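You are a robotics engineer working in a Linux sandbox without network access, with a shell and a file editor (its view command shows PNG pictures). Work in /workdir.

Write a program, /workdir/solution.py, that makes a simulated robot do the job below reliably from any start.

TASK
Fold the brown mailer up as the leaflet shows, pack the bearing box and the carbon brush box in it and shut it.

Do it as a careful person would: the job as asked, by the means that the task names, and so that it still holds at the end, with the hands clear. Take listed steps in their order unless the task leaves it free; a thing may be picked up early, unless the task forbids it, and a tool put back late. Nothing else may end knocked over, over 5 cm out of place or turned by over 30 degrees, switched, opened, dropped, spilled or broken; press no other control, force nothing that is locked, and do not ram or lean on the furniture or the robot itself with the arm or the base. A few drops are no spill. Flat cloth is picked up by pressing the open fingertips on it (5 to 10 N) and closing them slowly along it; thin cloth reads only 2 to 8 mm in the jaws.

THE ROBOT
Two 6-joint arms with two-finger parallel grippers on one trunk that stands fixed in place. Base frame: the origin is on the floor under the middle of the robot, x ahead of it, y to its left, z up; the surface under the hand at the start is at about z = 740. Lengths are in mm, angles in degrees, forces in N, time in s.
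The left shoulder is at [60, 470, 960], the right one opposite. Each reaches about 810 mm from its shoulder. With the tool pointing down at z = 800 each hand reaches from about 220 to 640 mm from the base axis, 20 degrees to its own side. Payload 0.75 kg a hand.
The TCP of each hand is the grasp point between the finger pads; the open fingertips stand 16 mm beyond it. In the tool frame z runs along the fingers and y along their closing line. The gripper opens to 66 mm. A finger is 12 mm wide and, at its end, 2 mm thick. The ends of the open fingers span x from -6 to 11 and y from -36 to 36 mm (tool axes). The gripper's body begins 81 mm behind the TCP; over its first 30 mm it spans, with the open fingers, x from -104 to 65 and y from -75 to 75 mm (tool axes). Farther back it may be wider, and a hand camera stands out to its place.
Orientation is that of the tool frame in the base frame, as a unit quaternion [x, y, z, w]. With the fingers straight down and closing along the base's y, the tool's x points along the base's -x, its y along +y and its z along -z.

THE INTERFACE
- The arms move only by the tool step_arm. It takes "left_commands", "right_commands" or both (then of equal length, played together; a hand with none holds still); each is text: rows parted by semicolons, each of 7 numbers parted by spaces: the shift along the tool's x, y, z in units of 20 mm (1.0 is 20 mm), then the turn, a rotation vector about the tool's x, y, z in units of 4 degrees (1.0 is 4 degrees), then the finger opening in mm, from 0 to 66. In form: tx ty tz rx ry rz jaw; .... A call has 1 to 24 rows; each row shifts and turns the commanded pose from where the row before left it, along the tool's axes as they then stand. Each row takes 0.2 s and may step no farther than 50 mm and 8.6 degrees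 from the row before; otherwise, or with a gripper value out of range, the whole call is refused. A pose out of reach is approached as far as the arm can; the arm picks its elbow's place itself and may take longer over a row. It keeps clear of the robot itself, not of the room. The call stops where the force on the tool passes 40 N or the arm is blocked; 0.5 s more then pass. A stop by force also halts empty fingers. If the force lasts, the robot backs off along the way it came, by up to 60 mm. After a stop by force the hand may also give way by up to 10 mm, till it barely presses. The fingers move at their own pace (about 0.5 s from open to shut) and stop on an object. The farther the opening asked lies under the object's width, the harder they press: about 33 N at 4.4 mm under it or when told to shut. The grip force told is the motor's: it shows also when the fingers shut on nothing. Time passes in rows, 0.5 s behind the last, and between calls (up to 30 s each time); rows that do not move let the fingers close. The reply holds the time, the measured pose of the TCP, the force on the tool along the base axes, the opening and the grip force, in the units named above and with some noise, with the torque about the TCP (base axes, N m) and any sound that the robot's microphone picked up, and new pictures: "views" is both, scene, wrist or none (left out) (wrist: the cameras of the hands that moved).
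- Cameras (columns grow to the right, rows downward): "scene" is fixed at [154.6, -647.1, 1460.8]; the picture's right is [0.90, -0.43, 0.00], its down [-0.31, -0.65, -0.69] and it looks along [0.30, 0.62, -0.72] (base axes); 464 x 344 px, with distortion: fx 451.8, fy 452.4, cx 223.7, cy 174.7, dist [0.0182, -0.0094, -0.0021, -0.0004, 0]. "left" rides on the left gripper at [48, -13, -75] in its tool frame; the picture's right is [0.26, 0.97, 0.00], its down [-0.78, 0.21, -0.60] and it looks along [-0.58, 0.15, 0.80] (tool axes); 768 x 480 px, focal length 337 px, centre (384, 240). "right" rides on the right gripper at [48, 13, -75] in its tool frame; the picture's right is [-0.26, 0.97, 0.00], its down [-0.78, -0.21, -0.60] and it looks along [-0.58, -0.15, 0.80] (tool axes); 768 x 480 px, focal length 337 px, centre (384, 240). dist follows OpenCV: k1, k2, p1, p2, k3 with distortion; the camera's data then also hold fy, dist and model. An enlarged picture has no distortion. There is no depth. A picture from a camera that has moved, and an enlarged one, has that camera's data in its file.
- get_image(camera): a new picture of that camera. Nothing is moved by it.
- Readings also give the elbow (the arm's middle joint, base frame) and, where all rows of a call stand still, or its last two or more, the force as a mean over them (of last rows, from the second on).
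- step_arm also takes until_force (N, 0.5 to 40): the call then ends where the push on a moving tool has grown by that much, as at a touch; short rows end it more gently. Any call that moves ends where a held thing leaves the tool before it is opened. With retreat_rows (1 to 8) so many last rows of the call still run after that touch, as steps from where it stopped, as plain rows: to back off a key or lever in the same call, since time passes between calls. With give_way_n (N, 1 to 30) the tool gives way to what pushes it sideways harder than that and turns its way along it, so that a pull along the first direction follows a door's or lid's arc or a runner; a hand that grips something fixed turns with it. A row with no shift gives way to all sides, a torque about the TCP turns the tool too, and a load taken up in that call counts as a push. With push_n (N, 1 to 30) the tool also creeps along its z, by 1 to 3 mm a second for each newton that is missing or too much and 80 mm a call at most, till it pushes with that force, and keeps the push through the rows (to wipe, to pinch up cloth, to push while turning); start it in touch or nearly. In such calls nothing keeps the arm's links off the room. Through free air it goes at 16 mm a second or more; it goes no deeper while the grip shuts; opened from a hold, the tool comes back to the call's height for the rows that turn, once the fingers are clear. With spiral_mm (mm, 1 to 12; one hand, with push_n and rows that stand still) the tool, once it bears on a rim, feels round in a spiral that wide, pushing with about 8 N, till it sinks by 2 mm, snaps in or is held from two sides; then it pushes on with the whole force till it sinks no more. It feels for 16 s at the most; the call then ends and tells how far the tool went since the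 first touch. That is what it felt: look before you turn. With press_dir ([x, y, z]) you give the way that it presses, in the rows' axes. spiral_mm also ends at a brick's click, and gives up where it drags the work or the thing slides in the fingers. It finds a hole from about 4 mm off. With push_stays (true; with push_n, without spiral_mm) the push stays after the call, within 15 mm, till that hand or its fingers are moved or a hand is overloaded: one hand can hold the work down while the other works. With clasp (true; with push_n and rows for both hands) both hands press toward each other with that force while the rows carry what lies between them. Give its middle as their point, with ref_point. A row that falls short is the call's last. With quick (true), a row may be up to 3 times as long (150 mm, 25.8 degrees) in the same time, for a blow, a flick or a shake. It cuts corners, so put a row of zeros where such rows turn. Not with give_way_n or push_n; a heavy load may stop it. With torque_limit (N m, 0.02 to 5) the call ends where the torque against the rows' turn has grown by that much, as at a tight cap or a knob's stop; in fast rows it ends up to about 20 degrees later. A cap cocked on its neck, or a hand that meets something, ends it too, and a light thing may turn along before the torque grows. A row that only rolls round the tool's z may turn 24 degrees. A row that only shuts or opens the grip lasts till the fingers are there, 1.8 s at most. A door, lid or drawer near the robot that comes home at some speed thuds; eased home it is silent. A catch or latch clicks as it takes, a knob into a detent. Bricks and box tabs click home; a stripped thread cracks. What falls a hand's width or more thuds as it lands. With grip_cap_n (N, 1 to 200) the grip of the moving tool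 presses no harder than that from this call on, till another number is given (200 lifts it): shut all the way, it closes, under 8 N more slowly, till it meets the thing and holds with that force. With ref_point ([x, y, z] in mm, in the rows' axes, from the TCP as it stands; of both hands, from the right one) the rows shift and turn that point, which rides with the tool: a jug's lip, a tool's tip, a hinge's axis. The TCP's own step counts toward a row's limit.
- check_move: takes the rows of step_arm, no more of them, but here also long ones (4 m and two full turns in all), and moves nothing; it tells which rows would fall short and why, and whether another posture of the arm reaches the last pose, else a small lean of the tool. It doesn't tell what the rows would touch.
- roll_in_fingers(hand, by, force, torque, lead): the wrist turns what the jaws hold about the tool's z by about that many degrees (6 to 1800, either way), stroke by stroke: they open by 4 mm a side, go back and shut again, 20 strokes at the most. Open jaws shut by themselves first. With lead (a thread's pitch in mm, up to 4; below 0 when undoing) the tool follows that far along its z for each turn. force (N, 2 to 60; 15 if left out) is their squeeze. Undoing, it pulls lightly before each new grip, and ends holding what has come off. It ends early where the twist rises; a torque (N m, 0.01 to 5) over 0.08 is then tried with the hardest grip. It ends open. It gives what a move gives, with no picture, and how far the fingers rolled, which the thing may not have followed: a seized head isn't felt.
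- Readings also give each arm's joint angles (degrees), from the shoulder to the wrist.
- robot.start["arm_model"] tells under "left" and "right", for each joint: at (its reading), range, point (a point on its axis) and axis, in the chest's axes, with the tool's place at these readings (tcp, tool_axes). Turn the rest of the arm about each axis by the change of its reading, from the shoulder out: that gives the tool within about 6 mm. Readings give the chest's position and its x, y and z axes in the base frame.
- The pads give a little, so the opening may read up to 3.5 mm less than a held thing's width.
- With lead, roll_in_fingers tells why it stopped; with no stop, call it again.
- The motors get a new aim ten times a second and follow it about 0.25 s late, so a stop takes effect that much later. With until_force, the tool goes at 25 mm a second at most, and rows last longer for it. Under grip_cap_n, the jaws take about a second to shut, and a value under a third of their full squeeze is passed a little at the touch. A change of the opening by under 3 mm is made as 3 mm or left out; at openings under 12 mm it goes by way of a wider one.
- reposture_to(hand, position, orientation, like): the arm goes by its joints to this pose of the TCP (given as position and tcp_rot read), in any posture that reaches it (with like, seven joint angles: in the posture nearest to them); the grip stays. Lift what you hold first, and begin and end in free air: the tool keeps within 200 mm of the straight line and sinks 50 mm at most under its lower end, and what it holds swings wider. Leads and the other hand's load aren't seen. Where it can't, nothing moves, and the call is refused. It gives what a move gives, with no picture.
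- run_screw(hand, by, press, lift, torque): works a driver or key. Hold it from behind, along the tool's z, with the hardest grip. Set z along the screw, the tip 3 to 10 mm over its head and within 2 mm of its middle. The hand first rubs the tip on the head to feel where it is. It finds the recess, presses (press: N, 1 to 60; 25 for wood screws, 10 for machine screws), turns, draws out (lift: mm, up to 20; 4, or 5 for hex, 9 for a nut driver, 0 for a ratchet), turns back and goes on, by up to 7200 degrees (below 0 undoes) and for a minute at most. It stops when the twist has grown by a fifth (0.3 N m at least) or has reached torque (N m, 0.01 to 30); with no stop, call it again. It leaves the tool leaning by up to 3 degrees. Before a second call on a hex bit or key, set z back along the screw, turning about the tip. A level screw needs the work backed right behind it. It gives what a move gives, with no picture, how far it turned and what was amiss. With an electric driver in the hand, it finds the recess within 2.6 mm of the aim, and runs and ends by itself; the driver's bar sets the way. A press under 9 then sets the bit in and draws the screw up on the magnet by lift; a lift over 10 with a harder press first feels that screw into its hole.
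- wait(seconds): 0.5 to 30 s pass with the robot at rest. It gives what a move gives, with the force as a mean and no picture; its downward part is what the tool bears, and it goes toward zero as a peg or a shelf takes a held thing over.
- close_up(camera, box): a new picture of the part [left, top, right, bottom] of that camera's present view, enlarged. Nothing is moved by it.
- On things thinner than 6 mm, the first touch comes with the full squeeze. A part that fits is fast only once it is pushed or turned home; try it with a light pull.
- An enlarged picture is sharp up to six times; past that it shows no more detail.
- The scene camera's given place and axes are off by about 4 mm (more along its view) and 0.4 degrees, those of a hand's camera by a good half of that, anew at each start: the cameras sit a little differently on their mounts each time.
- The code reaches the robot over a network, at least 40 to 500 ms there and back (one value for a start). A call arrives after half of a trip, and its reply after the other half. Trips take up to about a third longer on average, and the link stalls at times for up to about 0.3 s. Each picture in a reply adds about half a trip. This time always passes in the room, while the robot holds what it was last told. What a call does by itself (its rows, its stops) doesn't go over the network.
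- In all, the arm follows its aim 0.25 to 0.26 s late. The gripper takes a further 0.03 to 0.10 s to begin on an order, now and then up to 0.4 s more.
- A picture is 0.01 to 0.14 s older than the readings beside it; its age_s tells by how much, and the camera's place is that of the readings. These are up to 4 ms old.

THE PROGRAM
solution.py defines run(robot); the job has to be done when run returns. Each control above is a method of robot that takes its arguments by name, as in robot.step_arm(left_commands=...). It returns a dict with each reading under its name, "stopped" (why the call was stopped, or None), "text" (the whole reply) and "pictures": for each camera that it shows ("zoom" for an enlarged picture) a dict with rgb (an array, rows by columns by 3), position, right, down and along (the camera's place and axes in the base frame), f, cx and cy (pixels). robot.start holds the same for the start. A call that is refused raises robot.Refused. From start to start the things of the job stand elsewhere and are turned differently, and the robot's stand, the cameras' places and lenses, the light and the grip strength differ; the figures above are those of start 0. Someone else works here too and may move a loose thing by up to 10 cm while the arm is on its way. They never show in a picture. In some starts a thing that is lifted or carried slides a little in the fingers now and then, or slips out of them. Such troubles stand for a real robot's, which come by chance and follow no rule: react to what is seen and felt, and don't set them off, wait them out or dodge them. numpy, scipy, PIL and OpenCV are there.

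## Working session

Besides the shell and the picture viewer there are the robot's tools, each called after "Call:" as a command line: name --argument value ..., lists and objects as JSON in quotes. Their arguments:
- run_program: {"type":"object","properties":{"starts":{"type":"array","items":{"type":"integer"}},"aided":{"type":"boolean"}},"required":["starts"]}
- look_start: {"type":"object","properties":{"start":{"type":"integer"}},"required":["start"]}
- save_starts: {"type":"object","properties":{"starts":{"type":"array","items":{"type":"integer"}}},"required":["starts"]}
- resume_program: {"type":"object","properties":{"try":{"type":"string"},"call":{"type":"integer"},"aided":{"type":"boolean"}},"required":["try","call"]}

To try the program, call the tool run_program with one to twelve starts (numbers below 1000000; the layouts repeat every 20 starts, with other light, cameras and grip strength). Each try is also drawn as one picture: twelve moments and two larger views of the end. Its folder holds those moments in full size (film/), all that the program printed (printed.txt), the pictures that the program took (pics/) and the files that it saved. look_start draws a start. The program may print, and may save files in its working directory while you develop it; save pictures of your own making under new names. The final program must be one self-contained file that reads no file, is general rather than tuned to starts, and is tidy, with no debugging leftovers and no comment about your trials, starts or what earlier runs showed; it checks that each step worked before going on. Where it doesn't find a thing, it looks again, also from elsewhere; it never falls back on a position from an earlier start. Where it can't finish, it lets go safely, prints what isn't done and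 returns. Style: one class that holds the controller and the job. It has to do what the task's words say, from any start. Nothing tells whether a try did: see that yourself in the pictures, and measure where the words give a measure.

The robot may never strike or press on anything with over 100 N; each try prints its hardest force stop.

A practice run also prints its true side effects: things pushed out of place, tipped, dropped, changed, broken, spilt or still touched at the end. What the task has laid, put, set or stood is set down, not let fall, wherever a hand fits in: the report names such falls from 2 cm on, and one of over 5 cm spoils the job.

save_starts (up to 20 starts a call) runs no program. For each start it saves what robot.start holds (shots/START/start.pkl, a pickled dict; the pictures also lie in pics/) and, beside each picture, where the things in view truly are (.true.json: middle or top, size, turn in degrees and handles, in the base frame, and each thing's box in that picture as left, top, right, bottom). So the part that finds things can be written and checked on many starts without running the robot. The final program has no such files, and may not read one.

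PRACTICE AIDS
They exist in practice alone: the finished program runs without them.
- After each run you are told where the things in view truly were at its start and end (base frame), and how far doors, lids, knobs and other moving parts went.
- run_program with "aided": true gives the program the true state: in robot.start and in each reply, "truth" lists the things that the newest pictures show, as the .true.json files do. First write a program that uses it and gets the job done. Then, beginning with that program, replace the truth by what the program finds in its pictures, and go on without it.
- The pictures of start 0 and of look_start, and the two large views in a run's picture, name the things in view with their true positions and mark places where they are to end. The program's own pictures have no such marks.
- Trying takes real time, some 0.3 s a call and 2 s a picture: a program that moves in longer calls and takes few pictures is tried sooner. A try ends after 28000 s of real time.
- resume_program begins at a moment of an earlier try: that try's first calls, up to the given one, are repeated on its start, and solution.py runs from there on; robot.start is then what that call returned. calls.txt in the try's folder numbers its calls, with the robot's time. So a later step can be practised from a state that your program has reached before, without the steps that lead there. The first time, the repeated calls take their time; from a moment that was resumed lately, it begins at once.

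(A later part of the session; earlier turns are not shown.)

```bash
cd /workdir; wc -l src/*; cat src/5_job*
```

```text
  277 src/1_head.py
  175 src/2_see.py
  312 src/3_arms.py
  136 src/4_sight.py
  526 src/5_job.py
  101 src/dev_hooks.py
 1527 total
    # ---------------------------------------------------------------- working the card

    def hold(self, hand, x, y, azimuth, tilt, roll=0, weight=25, z=None):
        """Holds the mailer down with the shut fingertips."""
        down = self.point(hand, vec(x, y, z or BOARD + 5 * cos_sin(tilt)[1]), azimuth, tilt, roll)
        way = [above(down, 50, 70), above(down, 12), down]
        self.travel(hand, way)
        self.move(hand, way[:2], grip_cap_n=200)
        self.check_unmoved(hand)
        self.settle(hand)
        self.move(hand, [down], 4)
        for _ in range(3):
            self.bear(hand, down, weight)
            if abs(self.reply[hand + "_force"][2] - weight) < 3:
                break

    def start_crease(self, sites, out, length, squeeze, weight=27, drag=4):
        """Lifts a flat panel: one fingertip presses inside its crease, the other pinches its edge, and the hand rolls.

        A site is a hand and a point of the edge, which lies by length from the crease in the direction out."""
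        def pose(hand, edge, facing, angle, shift=0, up=0, push=0):
            c, s = cos_sin(angle)
            line, x = (64 + length * (c - 1)) * out + (length * s - BOARD) * EZ, np.cross(out, EZ)
            return self.at(hand, edge + (shift - 64) * out + (BOARD + up - min(0, length * s)) * EZ, np.cross(line, x),
                           facing * x, np.linalg.norm(line), -out, -push * EZ)

        def course(*way):
            return [pose(*way, 0, 5, 110)] + [pose(*way, angle) for angle in range(0, 55, 9)]

        def cap(angle):
            return max(8, squeeze * (1, 1.2, 0.8)[self.tries % 3] * np.interp(angle, (2, 10, 22, 34), (0.7, 1, 1, 0.5)))

        def short():
            return apply(self.aimed(hand) - self.tool(hand), TIP) @ inward

        way = self.best_way([(*site, facing) for site in sites for facing in (1, -1)], course)
        hand, roll = way[0], partial(pose, *way)
        inward = -self.box[:3, :3] @ (out * (SIDE[hand], 1, 1))
        self.travel(hand, course(*way))
        self.move(hand, [roll(-2, 5, 40), roll(-2, 5, 6)], grip_cap_n=cap(0))
        self.check_unmoved(hand)
        self.settle(hand)
        self.move(hand, [roll(-2, 5, 0, 4), roll(-2, -3, 0, 4)], 2)
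        shift = -3 - max(0, short())
        self.move(hand, [roll(-2, shift, 0, 4)], 2)
        shift = min(-2, shift + short())
        self.move(hand, [roll(0, shift, 0, 4)], 2)
        self.bear(hand, roll(1, shift), weight)
        self.bear(hand, (roll(1.3, shift)[0], 54), weight, drag * inward, stay=2)
        play = roll(1.3)[1] - self.grip(hand)
        for angle in range(6, 55, 4):
            T, jaw, _ = roll(angle, shift)
            if play > 8 or not self.bear(hand, (T, jaw - play - (9 if angle < 25 else 6)), weight, drag * inward, gripping=True,
                                         grip_cap_n=cap(angle)) or jaw - play - self.grip(hand) > 4.5:
                break
        here = self.aimed(hand), min(66, self.reply[hand + "_grip_width"] + 4), -8 * EZ
        self.move(hand, [here], stay=1, grip_cap_n=200)
        self.move(hand, [above(here, 8)], 5)
        self.move(hand, [roll(angle, 0, 40)], 15)
        self.move(hand, [roll(angle / 2, 0, 110)], 15)

    def start_back(self):
        """Starts the crease of the back wall by one of its ears."""
        self.start_crease([(hand, vec(x, 108.3, 0)) for hand, x in product(HANDS, (102, -102))], EY, 52, 17)

    def start_front(self):
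        self.start_crease([(hand, vec(x, -111.4, 0)) for hand, x in product(HANDS, (60, -60))], -EY, 55, 12, 29, 8)

    def start_side(self, hand):
        self.start_crease([(hand, vec(207.4, 0, 0))], EX, 56, 8, 25, 2)

    def drag(self):
        """Pinches the strip of floor between two slots and slides the blank toward its site, as far as one hand can."""
        def pose(hand, side, wrist, x=0, z=1.5, jaw=25, push=2, part=0):
            T, jaw, force = self.at(hand, vec(86.5 * side - 4.7 * wrist + x, 0, z + 2.4), lean(90 - 90 * wrist, 27), wrist * EX,
                                    jaw, force=-push * EZ)
            return blend(self.box, self.site, part) @ inverse(self.box) @ T, jaw, force

        def course(hand, *grasp):
            path = [pose(hand, *grasp, 0, 90, 54)] + [pose(hand, *grasp, part=part) for part in np.linspace(0, 1, 11)]
            while path and (self.strain(hand, path) > 0 or self.posture(hand, path) is None):
                path.pop()
            return path

        way, path = max((((hand, side, wrist), course(hand, side, wrist)) for wrist, side, hand in product((1, -1), (1, -1), HANDS)),
                        key=lambda found: len(found[1]))
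        if len(path) < 3:
            raise Failed("no hand can slide the blank")
        hand, grasp = way[0], partial(pose, *way)
        self.travel(hand, path)
        self.move(hand, [grasp(0, z, 54, 0) for z in (30, 8)])
        self.check_unmoved(hand)
        self.settle(hand)
        self.move(hand, [grasp(0, 3, 54, 0)] + [grasp(x, 1.5, 54, 6) for x in (0, -5, 5, 0)], 3)
        self.move(hand, [grasp(push=6)], stay=4, grip_cap_n=16)
        if self.grip(hand) > 30:
            self.move(hand, path[1:], 8, gripping=True)
            self.box = on_bench(*place_of(self.aimed(hand) @ inverse(path[1][0]) @ self.box))
        here = self.aimed(hand), 50, -3 * EZ
        self.move(hand, [here], stay=2, grip_cap_n=200)
        self.move(hand, [above(here, 10)], 3)
        self.move(hand, [above(here, 80)])

    def shift(self):
        """Takes the mailer by its front wall and slides it to its site."""
        def pose(hand, part, z, jaw):
            T, jaw, force = self.at(hand, vec(35, -56.5, z), lean(0, 8), EX, jaw)
            return blend(self.box, self.site, part) @ inverse(self.box) @ T, jaw, force

        def course(hand):
            return [pose(hand, 0, 110, 50)] + [pose(hand, part, 35, 0) for part in np.linspace(0, 1, 6)]

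        hand, = self.best_way([(hand,) for hand in HANDS], course)
        self.travel(hand, course(hand))
        self.move(hand, [pose(hand, 0, z, 50) for z in (110, 70)], 15)
        self.check_unmoved(hand)
        self.move(hand, [pose(hand, 0, 35, 50)], 15)
        self.settle(hand)
        self.move(hand, course(hand)[1:2], stay=5, grip_cap_n=16)
        self.move(hand, course(hand)[1:], 8)
        self.settle(hand)
        self.box = self.site
        self.move(hand, [pose(hand, 1, 35, 40)], stay=1, grip_cap_n=200)
        self.move(hand, [pose(hand, 1, 110, 40)], 15)

    def front_wall(self, hand):
        """Scoops the front wall up with one of the open fingers and bends it far over, so that it springs back upright."""
        def pose(angle, reach, tilt, jaw, push=0):
            c, s = cos_sin(angle)
            z = turn(EY * np.interp(angle, (45, 120), (0, 18))) @ turn(EX * tilt) @ -EZ
            return self.at(hand, vec(60, -56.5 - reach * c - 1.5 * s, 1.5 + reach * s - 1.5 * c), z, EX, jaw, -EY, push * vec(0, s, c))

        keys = [(2, 62, 23, 66, 0), (2, 47, 25, 66, 0), (22, 45, 28, 66, 3), (45, 44, 28, 60, 4), (90, 42, 20, 40, 5),
                (120, 44, 15, 30, 6), (138, 46, 10, 20, 6), (149.5 + 3 * self.tries, 46, 8, 20, 12)]
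        way = [pose(60, 110, 15, 66), pose(20, 68, 20, 66), pose(*keys[0])]
        if self.seen["front"] > 55:
            keys = keys_from(keys, self.seen["front"] - 25)
            way = [above(pose(*keys[0]), up) for up in (70, 0)]
        self.hold(OTHER[hand], 55, 15, 20, 42)
        self.travel(hand, way + [pose(*key) for key in keys])
        self.move(hand, way, 12)
        self.sweep(hand, pose, keys, 6)
        self.press(hand, pose(*keys[-1]), 26)
        self.call("wait", seconds=6)
        self.sweep(hand, pose, [keys[-1], (140, 46, 10, 20, 5), (110, 44, 18, 30, 2), (78, 46, 22, 30, 0), (80, 110, 15, 30, 0)])
        self.withdraw(OTHER[hand])
        self.angles.update({"front": 88, "left front ear": -25, "right front ear": -25})

    def behind_lid(self, hand, angle, reach, x, azimuth, tilt, roll=0, forward=0, down=0):
        """Waypoint of the fingertips on the outside of the back wall and the lid, when these stand at that angle."""
        c, s = cos_sin(angle)
        return self.point(hand, vec(x, 56.5 + reach * c + 3.5 * s, 1.5 + reach * s - 3.5 * c), azimuth, tilt, roll,
                          vec(0, -forward, -down))

    def lift_lid(self, hand):
        """Reaches under the lid from the side and sets it upright, while the other hand holds the floor."""
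        pose = partial(self.behind_lid, hand)
        keys = [(5, 115, 165, 10, 50, 0, 0, 0), *UNDER_LID, (88, 70, 45, 35, 76, -10, 0, 0), (60, 85, 62, 27, 80, -25, 0, 0),
                (37, 100, 88, 22, 75, 0, 0, 0), (36, 110, 170, 22, 72, 0, 0, 0)]
        way = [pose(40, 150, 190, 10, 50), pose(*keys[0])]
        self.hold(OTHER[hand], 30, -17, -15, 28, roll=190)
        self.travel(hand, way + [pose(*key) for key in keys])
        self.move(hand, way, 15)
        self.sweep(hand, pose, keys)
        self.withdraw(OTHER[hand])
        self.angles["back"] = 45

    def back_wall(self, hand):
        """Bends the back wall far over the floor, while the other hand holds a side flap."""
        pose = partial(self.behind_lid, hand)
        keys = keys_from([*UNDER_LID, (100, 70, 46, 38, 70, 0, 3, 3), (122, 60, 34, 38, 58, 0, 3, 4), (137, 52, 26, 32, 48, 0, 3, 6),
                          (152 + 3 * self.tries, 47, 24, 20, 38, 0, 1, 12)], np.clip(self.seen["back"] - 14, 5, 70))
        way = [pose(*keys[0][:2], x, *keys[0][3:6]) for x in (170, keys[0][2])]
        self.hold(OTHER[hand], 115, -12, -8, 49, weight=32)
        self.travel(hand, way + [pose(*key) for key in keys])
        self.move(hand, way, 15)
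        self.sweep(hand, pose, keys)
        self.press(hand, pose(*keys[-1]), 18)
        self.call("wait", seconds=6)
        self.sweep(hand, pose, [keys[-1], (140, 50, 35, 28, 45, 0, 0, 4), (110, 55, 45, 36, 60, 0, 0, 0), (70, 60, 60, 32, 70, 0, 0, 0)])
        self.move(hand, [pose(65, 65, 200, 25, 55)])
        self.withdraw(OTHER[hand])
        self.angles.update({"back": 86, "left back ear": -15, "right back ear": -15})

    def pinch_flap(self, hand, name, root, keys):
        """Pushes a flap of an upright wall round with one finger and pinches it against the wall, which the other finger backs."""
        side, name = np.sign(root[1]), f"{hand} {name}"

        def pose(angle, reach, height, azimuth, tilt, clear):
            c, s = cos_sin(angle)
            tip = vec(*root, height) + reach * vec(c, -side * s, 0) + 2 * vec(s, side * c, 0)
            return self.at(hand, tip, lean(azimuth, tilt), heading(azimuth, 90), np.clip(58 + clear - side * tip[1], 0, 66), -side * EY)

        way = [above((pose(*keys[0])[0], 0), up, back) for up, back in ((40, 60), (0, 0))]
        self.travel(hand, way + [pose(*key) for key in keys])
        self.move(hand, way, 15)
        self.sweep(hand, pose, keys)
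        self.call("wait", seconds=4)
        T, jaw, _ = pose(*keys[-1])
        out = T[:3, 1] * np.sign(T[:3, 1] @ self.box[:3, 1] * side)
        self.move(hand, [(frame(p=out * (jaw - width) / 2) @ T, width, NO_FORCE) for width in np.linspace(jaw, 64, 7)[1:]])
        wide = frame(p=out * (jaw - 58) / 2) @ T, 66
        self.move(hand, [above(wide, 0, back) for back in (0, 85)], 12)
        self.angles[name] = 88

    def ears(self, hand):
        """Turns in those of the two ears on the hand's side that still stand out."""
        back, front = (self.seen[f"{hand} {name} ear"] for name in ("back", "front"))
        self.hold(OTHER[hand], 30, -25, -13, 20, roll=194)
        if back < 55:
            self.pinch_flap(hand, "back ear", (90, 56.5), [(min(-52, back - 32), 46, 27, -18, 52, 4), (30, 44, 28, -14, 48, 6), (90, 38, 36, -10, 51, 16),
                                                           (105, 35, 38, -8, 55, 16), (120, 32, 39, -5, 60, 3), (152, 31, 39, -3, 65, -2)])
        if front < 55:
            self.pinch_flap(hand, "front ear", (90, -56.5), [(min(-50, front - 32), 46, 28, 0, 20, 4), (30, 44, 28, 0, 22, 6), (90, 38, 30, 0, 22, 14),
                                                             (105, 36, 31, 0, 21, 14), (120, 34, 32, 0, 20, 3), (152, 33, 32, 0, 20, -2)])
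        self.withdraw(OTHER[hand])

    def side_wall(self, hand):
        """Scoops a side flap up with the outer finger, rolls it over the ears with the inner one and pinches it shut."""
        def pose(finger, outer, top, inner, reach, gap, depth, tilt, roll, jaw, push=0):
            T, z = fold({"right outer": outer, "right top": top, "right inner": inner})["right inner"], lean(0, tilt)
            return self.at(hand, apply(T, [155.1 + reach, -11, -gap]) + depth * z, z, turn(-EZ * roll) @ EY, jaw, finger * EX, push * T[:3, 2])

        def pinch(x, tilt, jaw, push):
            return self.at(hand, vec(x, -11, 15), lean(0, tilt), EY, jaw, force=-push * EZ)

        lift = [(1, 0, 0, 24, 60, 0, 17, 15, 15, 66), (1, 0, 0, 24, 52, 0, 14, 15, 15, 66), (1, 12, 8, 34, 52, 0, 14, 12, 12, 60),
                (1, 35, 14, 42, 38, 0, 0, 12, 8, 40), (1, 65, 14, 44, 38, 0, 0, 12, 4, 26), (1, 92, 14, 44, 38, 0, 0, 12, 4, 26)]
        change = [lift[-2], (1, 38, 2, 25, 38, 4, 0, 12, 8, 40), (1, 38, 2, 25, 38, 4, -40, 12, 8, 40)]
        behind = [(-1, 35, 2, 25, 38, 14, depth, 12, 8, 66) for depth in (-45, 0)]
        over = [(-1, 35, 2, 25, 7, 14, 0, 12, 8, 66, 0), (-1, 60, 3, 30, 2, 3, 0, 12, 4, 66, 0), (-1, 90, 6, 34, 2, 0.5, 0, 12, 0, 66, 2),
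                (-1, 90, 18, 46, 6, 0, 0, 12, 0, 66, 9), (-1, 90, 35, 48, 11.5, -1, 0, 12, 0, 66, 13), (-1, 90, 60, 46, 18, -1, 0, 12, 0, 66, 10),
                (-1, 90, 85, 44, 25, -1, 0, 12, 0, 66, 7), (-1, 90, 92, 44, 32, 0, 0, 12, 0, 66, 5),
                (-1, 90, 90, 50, 42, 0, 0, 8, 0, 48, 4), (-1, 90, 90, 72, 44, 0, 0, -2, 0, 26, 3)]
        flat, clicks = self.seen[hand + " outer"] < 35, self.clicks
        way = [pose(*key) for key in ([(1, 0, 0, 24, 64, 0, -60, 15, 15, 66), lift[0]] if flat else behind)]
        self.hold(OTHER[hand], 28, -25, -13, 20, roll=194)
        self.travel(hand, way + [pose(*key) for key in lift + over])
        self.move(hand, way, 15)
        if flat:
            self.sweep(hand, pose, lift)
            self.move(hand, [pose(*key) for key in change + behind], 15)
        self.move(hand, [pose(*over[0])], 15)
        self.sweep(hand, pose, over[:3], 6)
        self.settle(hand)
        self.sweep(hand, pose, over[2:-1], 6)
        self.move(OTHER[hand], [(self.aimed(OTHER[hand]), 0, -15 * EZ)])
        self.sweep(hand, pose, over[-2:], 6)
        self.sweep(hand, pinch, [(85, -2, 20, 0), (86, -2, 3, 0)])
        for _ in range(3):
            self.sweep(hand, pinch, [(86, -2, 3, 0), (89, 10, 3, -2), (90, -4, 3, 10)])
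            if self.clicks >= clicks + 2:
                break
        self.sweep(hand, pinch, [(90, -4, 3, 10), (90, -4, 3, 16), (90, 0, 30, 0)])
        self.move(hand, [above(pinch(90, 0, 30, 0), 85)])
        self.withdraw(OTHER[hand])
        self.angles.update({f"{hand} {name}": 90 for name in ("outer", "top", "inner")})

    def lock_side(self, hand):
        """Presses on top of a rolled side wall, so that its tabs click into the floor's slots."""
        def pose(z, push=0):
            return self.at(hand, vec(87.5, -11, z), -EZ, EY, force=-push * EZ)

        self.travel(hand, [pose(130), pose(58)])
        self.move(hand, [pose(66)])
        self.check_unmoved(hand)
        self.settle(hand)
        self.move(hand, [pose(58, 3), pose(58, 20 + 5 * self.tries)], 3, stay=2)
        self.move(hand, [pose(66)], 5)
        self.move(hand, [pose(130)])
        self.pressed.add(hand)
        self.angles.update({hand + " top": 90, hand + " inner": 90})

    def hold_goods(self, hand):
        """Holds the mailer down by the small box on the hand's own side."""
        self.hold(hand, 33, 0, -90, 25, roll=181, z=21.5)

    def tuck(self):
        """Takes the tuck flap loosely between the fingers, from the side, and turns it about its crease."""
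        def pose(angle, lead, x, jaw):
            T = fold({"back": 89, "tuck": angle})["tuck"]
            return self.at("right", apply(T, [x, 250, 1.5]), -EX, turn(EX * lead) @ T[:3, :3] @ -EY, jaw)

        start, end = self.seen["tuck"], 115 + 4 * self.tries
        keys = [(start, 0, 140, 40), (start, 0, 58, 40), (start, 0, 58, 7), (start + 10, 20, 58, 7), (80, 24, 58, 7), (end, 24, 58, 7)]
        self.hold_goods("left")
        self.travel("right", [pose(*key) for key in keys])
        self.sweep("right", pose, keys)
        self.call("wait", seconds=3)
        self.sweep("right", pose, [keys[-1], (62, 5, 58, 7), (58, 0, 58, 28), (58, 0, 140, 28)])
        self.withdraw("left")
        self.angles["tuck"] = 57

    def wing(self, hand):
        self.hold_goods(OTHER[hand])
        self.pinch_flap(hand, "wing", (82, 56.5), [(-25, 36, 103, 0, 70, 4), (30, 36, 103, 0, 70, 4), (90, 35, 104, 0, 70, 8),
                                                   (105, 33, 105, 0, 70, 8), (120, 31, 106, 0, 70, 3), (150, 30, 106, 0, 70, -2)])
        self.withdraw(OTHER[hand])

    def shut(self):
        """One finger leads the lid down while the other bends the tuck flap in behind the front wall."""
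        def pose(lid, behind, tilt, jaw, gap=0, back=0, down=0):
            T = fold({"back": 89, "lid": lid})["lid"]
            z = turn(EX * tilt) @ lean(0, np.interp(lid, (0, 54), (28, 15)))
            return self.at("right", apply(T, [5, 221.1 - behind, -gap]), z, EX, jaw, EY, vec(0, back, -down))

        keys = keys_from([(0, 12, 10, 34, 46, 0, 0), (25, 26, 4, 34, 31, -2, 0), (50, 34, 0, 34, 22, -1, 1), (55, 11, 2, 34, 1, 0, 2),
                          (56, 17, 16, 34, 0, 2, 2), (56, 22, 27, 29, 0, 5, 2), (65, 22, 34, 29, 0, 5, 2), (73, 22, 39, 29, 0, 5, 3),
                          (76, 22, 22, 52, 0, 0, 4), (84, 24, 5, 56, 0, 0, 5), (92, 25, 0, 56, 0, 0, 7)], np.clip(self.seen["lid"] - 5, 0, 45))
        way = [above(pose(*keys[0]), up) for up in (70, 0)]
        self.hold("left", 88, 0, 0, 45, roll=-90, weight=18, z=59)
        self.travel("right", way + [pose(*key) for key in keys])
        self.move("right", way, 15)
        self.site = None  # Under the lid, the front wall can't be taken any more to slide the mailer.
        self.sweep("right", pose, keys, 6)
        self.call("wait", seconds=6)
        self.sweep("right", pose, [keys[-1], (92, 25, 0, 56, 15, 0, 0), (92, 25, 0, 56, 90, 0, 0)])
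        self.withdraw("left")
        self.angles.update({"lid": 90, "tuck": 88})

    # ---------------------------------------------------------------- the small boxes

    def carry(self, name, target):
        """Takes a small box by its sides and sets it down at the target."""
        shape = GOODS[name][0]
        width, length, _ = shape["size"]
        R, wide = aim(lean(-90, 12), EY), min(66, width + 20)

        def pose(place, up, jaw=0, ahead=0):
            return place @ frame(R, vec(0, ahead, 6 + up) - R @ TIP), jaw, NO_FORCE

        def turns():
            return [self.goods[name] @ frame(turn(EZ * yaw)) for yaw in range(0, 360, 90 if width == length else 180)]

        def course(hand, start):
            return [pose(start, 115, 66, (28, 0, 50)[self.tries % 3]), pose(start, 0)]

        def set_down(place):
            self.move(hand, [pose(place, -1)], 8, stay=1)
            self.move(hand, [pose(place, 0, width + 7)], stay=2, grip_cap_n=200)
            self.move(hand, [pose(place, 65, width + 7), pose(place, 110, width + 7, -40)], 12)
            self.goods[name] = place

        if self.goods.get(name) is None:
            self.find(name)
        delivery = [pose(target, 85, ahead=-30), pose(target, 0)]
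        hands = [hand for hand in HANDS if self.strain(hand, delivery) < 40 and self.posture(hand, delivery) is not None]
        hand, start = self.best_way(list(product(hands, turns())), course)
        self.travel(hand, course(hand, start))
        if start[2, 3] < TABLE + 1:
            self.goods[name] = spot(shape, self.picture(hand), 0, start)
            if self.goods[name] is None or not any(near(start, place, 25, 20) for place in turns()):
                raise Failed(f"the {name} is no longer where it was")
        start = min(turns(), key=lambda place: np.linalg.norm(place[:3, :3] - start[:3, :3]))
        self.move(hand, [pose(start, 70, wide), pose(start, 30, wide)])
        self.settle(hand)
        self.move(hand, [pose(start, 0, wide)], 8)
        self.goods[name] = None
        self.move(hand, [pose(start, 0)], stay=5, grip_cap_n=20)
        self.move(hand, [pose(start, 85)], 15, gripping=True)
        if abs(self.grip(hand) - width) > 5:
            raise Failed(f"the {name} isn't in the fingers")
        self.travel(hand, delivery)
        self.move(hand, [pose(target, 65)], gripping=True)
        if abs(self.grip(hand) - width) > 5:
            raise Failed(f"the {name} has slipped out")
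        try:
            self.check_unmoved(hand)
        except Failed:
            self.travel(hand, [pose(start, 85), pose(start, 0)])
            set_down(start)
            raise
        self.settle(hand)
        set_down(target)

    def choose_sites(self):
        """Chooses the hand that lifts the lid, where the bench is barer, and where the mailer stands for each part of the job."""
        self.bench = [*self.views.values(), *filter(None, [self.look_down(hand, *place) for hand in HANDS for place in ((540, 330), (430, 220))])]
        zone = np.array(list(product(range(450, 600, 10), range(200, 380, 10), [TABLE])))
        card = apply(self.box, surface(self.angles))

        def clutter(hand):
            points = zone * (1, -SIDE[hand], 1)
            return cluttered(self.bench, points[np.linalg.norm((points[:, None] - card)[..., :2], axis=2).min(1) > 30])

        self.lead = min(HANDS, key=clutter)
        s = -SIDE[self.lead]
        self.sites = dict(creases=on_bench(351, 10 * s, -90), walls=on_bench(388, 30 * s, 12 * s - 90), box=on_bench(385, 5 * s - 5, -88))

    def make_room(self, name):
        """Moves a small box to bare bench nearby if it lies where the blank or a hand is to go."""
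        shape, hand, _ = GOODS[name]
        card, stops = surface(self.angles), [self.box, *self.sites.values()]
        reach = list(product(np.arange(120, 290, 20) * SIDE[self.lead], range(115, 240, 20), [0]))
        swept = np.concatenate([apply(blend(a, b, part), card[card[:, 2] < 35]) for a, b in zip(stops, stops[1:]) for part in np.linspace(0, 1, 6)]
                               + [apply(self.sites["walls"], reach)])

        def clearance(place, points=swept):
            return (np.abs(apply(inverse(place), points)[:, :2]) - shape["size"][:2] / 2).max(1)

        def merit(place):
            foot = apply(place, np.array(list(product(np.linspace(-0.7, 0.7, 7), np.linspace(-0.7, 0.7, 7), [0]))) * shape["size"])
            return (min(clearance(place).min(), 32) - 80 * cluttered(self.bench, foot[clearance(self.goods[name], foot) > 12])
                    - 0.03 * np.linalg.norm(place[:3, 3] - self.goods[name][:3, 3]))

        self.find(name)
        places = [on_bench(x, -y * SIDE[hand], -90) for x in range(290, 551, 10) for y in range(160, 401, 10) if np.hypot(x - 100, y - 470) < 530]
        best = max(places, key=merit)
        if clearance(self.goods[name]).min() > 16 or merit(best) < merit(self.goods[name]) + 4:
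            return self.cleared.add(name)
        self.carry(name, best)

    def berth(self, name):
        return self.box @ frame(p=(*GOODS[name][2], BOARD))

    def is_packed(self, name):
        """Whether the small box is seen to lie in its place, clear of where the lid's flaps go."""
        shape, own, _ = GOODS[name]
        if self.goods[name] is None or self.goods[name][2, 3] < TABLE + 1:
            return False
        place = spot(shape, self.views[OTHER[own]], BOARD, self.berth(name))
        self.goods[name] = self.berth(name) if place is None else place
        x, y, _ = apply(inverse(self.box) @ self.goods[name], shape["corners"][:, 1:]).T
        return place is not None and np.abs(x).max() < 76 and y.min() > -45 and near(self.berth(name), place, (9, 15, 9), 181)

    # ---------------------------------------------------------------- the job

    def back_off(self):
        """Lets go and draws both hands back."""
        for hand in sorted(set(HANDS) - set(self.parked), key=lambda hand: -self.force[hand][2]):
            with suppress(Failed):
                if self.reply[hand + "_grip_width"] > 2:
                    self.move(hand, [(self.tool(hand), 66, NO_FORCE)], stay=3, grip_cap_n=200)
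                if self.tool(hand)[2, 3] < 960:
                    self.withdraw(hand)

    def endure(self, action):
        """Runs the action, and backs off if it fails; tells if it ran through."""
        try:
            action()
            return True
        except (Failed, self.robot.Refused) as trouble:
            print("Trouble:", trouble)
            self.back_off()
            return False

    def attempt(self, action, worked=()):
        self.endure(action)
        if self.calibrated and not any(self.endure(partial(self.look, worked)) for _ in range(2)):
            raise Failed("the mailer is lost from sight")

    def achieve(self, what, done, action, worked=(), tries=4):
        """Does the action, with the mailer at its site, till a look shows that it is done."""
        for self.tries in range(tries):
            if done():
                return
            for _ in range(5):
                if self.site is not None and not near(self.site, self.box, (16, 9, 9), 4):
                    self.attempt(self.shift if self.angles["front"] > 60 and not self.rocked else self.drag)
            self.attempt(action, worked)
        if not done():
            raise Failed(f"{what} didn't work")

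    def bend(self, least, action, tries=4):
        """Does the action till these creases are bent by at least so much."""
        self.achieve("bending the " + " and the ".join(least), lambda: all(self.angles[name] >= least[name] for name in least),
                     action, least, tries)

    def prepare(self):
        self.achieve("calibrating the arms", lambda: self.calibrated, self.calibrate)
        self.achieve("looking over the bench", lambda: self.sites, self.choose_sites)
        for name in GOODS:
            self.achieve(f"moving the {name} aside", lambda: name in self.cleared, partial(self.make_room, name), tries=5)
        self.site = self.sites["creases"]
        self.bend({"back": 11}, self.start_back, 12)
        for hand in HANDS:
            self.bend({hand + " inner": 14}, partial(self.start_side, hand), 12)

    def raise_walls(self):
        self.site = self.sites["walls"]
        self.bend({"front": 11}, self.start_front, 12)
        self.bend({"front": 84}, partial(self.front_wall, OTHER[self.lead]))
        self.bend({"back": 30}, partial(self.lift_lid, self.lead))
        self.bend({"back": 84}, partial(self.back_wall, self.lead))

    def turn_ears_in(self):
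        self.site = self.sites["box"]
        for hand in HANDS:
            ears = hand + " front ear", hand + " back ear"
            self.bend(dict.fromkeys(ears, 55), partial(self.ears, hand))
            for angles in self.angles, self.seen:
                angles.update(dict.fromkeys(ears, 88))

    def roll_sides(self):
        for hand in HANDS:
            clicks = self.clicks
            self.bend({hand + " outer": 78, hand + " top": 50, hand + " inner": 50}, partial(self.side_wall, hand))
            self.achieve(f"locking the {hand} side wall", lambda: hand in self.pressed and self.clicks >= clicks + 2, partial(self.lock_side, hand))

    def pack(self):
        for name in GOODS:
            self.achieve(f"packing the {name}", partial(self.is_packed, name), lambda: self.carry(name, self.berth(name)), tries=6)

    def close(self):
        self.bend({"tuck": 52}, self.tuck)
        for hand in reversed(HANDS):
            self.bend({hand + " wing": 65}, partial(self.wing, hand))
        self.bend({"lid": 80, "tuck": 70}, self.shut)

    def run(self):
        stages = {"starting the creases": self.prepare, "raising the front and back walls": self.raise_walls,
                  "turning the ears in": self.turn_ears_in, "rolling the side walls over": self.roll_sides,
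                  "packing the two boxes": self.pack, "shutting the lid": self.close}
        for what in list(stages):
            try:
                stages[what]()
            except Failed as trouble:
                self.back_off()
                print(f"Stopped, as {trouble}. Not done: {', '.join(stages)}.")
                return
            del stages[what]
        print("The mailer is folded, packed and shut.")


def run(robot):
    MailerPacker(robot).run()
```

```bash
cd /workdir; ls; ls tools exp
```

```text
dev
exp
pics
runs
shots
solution.py
src
start0
tools
view
exp:
crease.py
exit.py
spy.py
sw.py

tools:
a1.py
a2.py
build.py
bw.py
cal1.py
cal2.py
cal3.py
creases.py
dl.sh
dry.py
dry2.py
dv.sh
ed.py
env.py
false.py
fine.py
force.py
g2.py
geo.py
grip.py
jl.py
kp.py
lag.py
lag2.py
lg.py
log.py
looks.py
mont.py
moved.py
pk.sh
pv.py
rect.py
sj.py
slips.py
smoke.py
spots.py
strain.py
sw.py
top.py
v.py
vant.py
```

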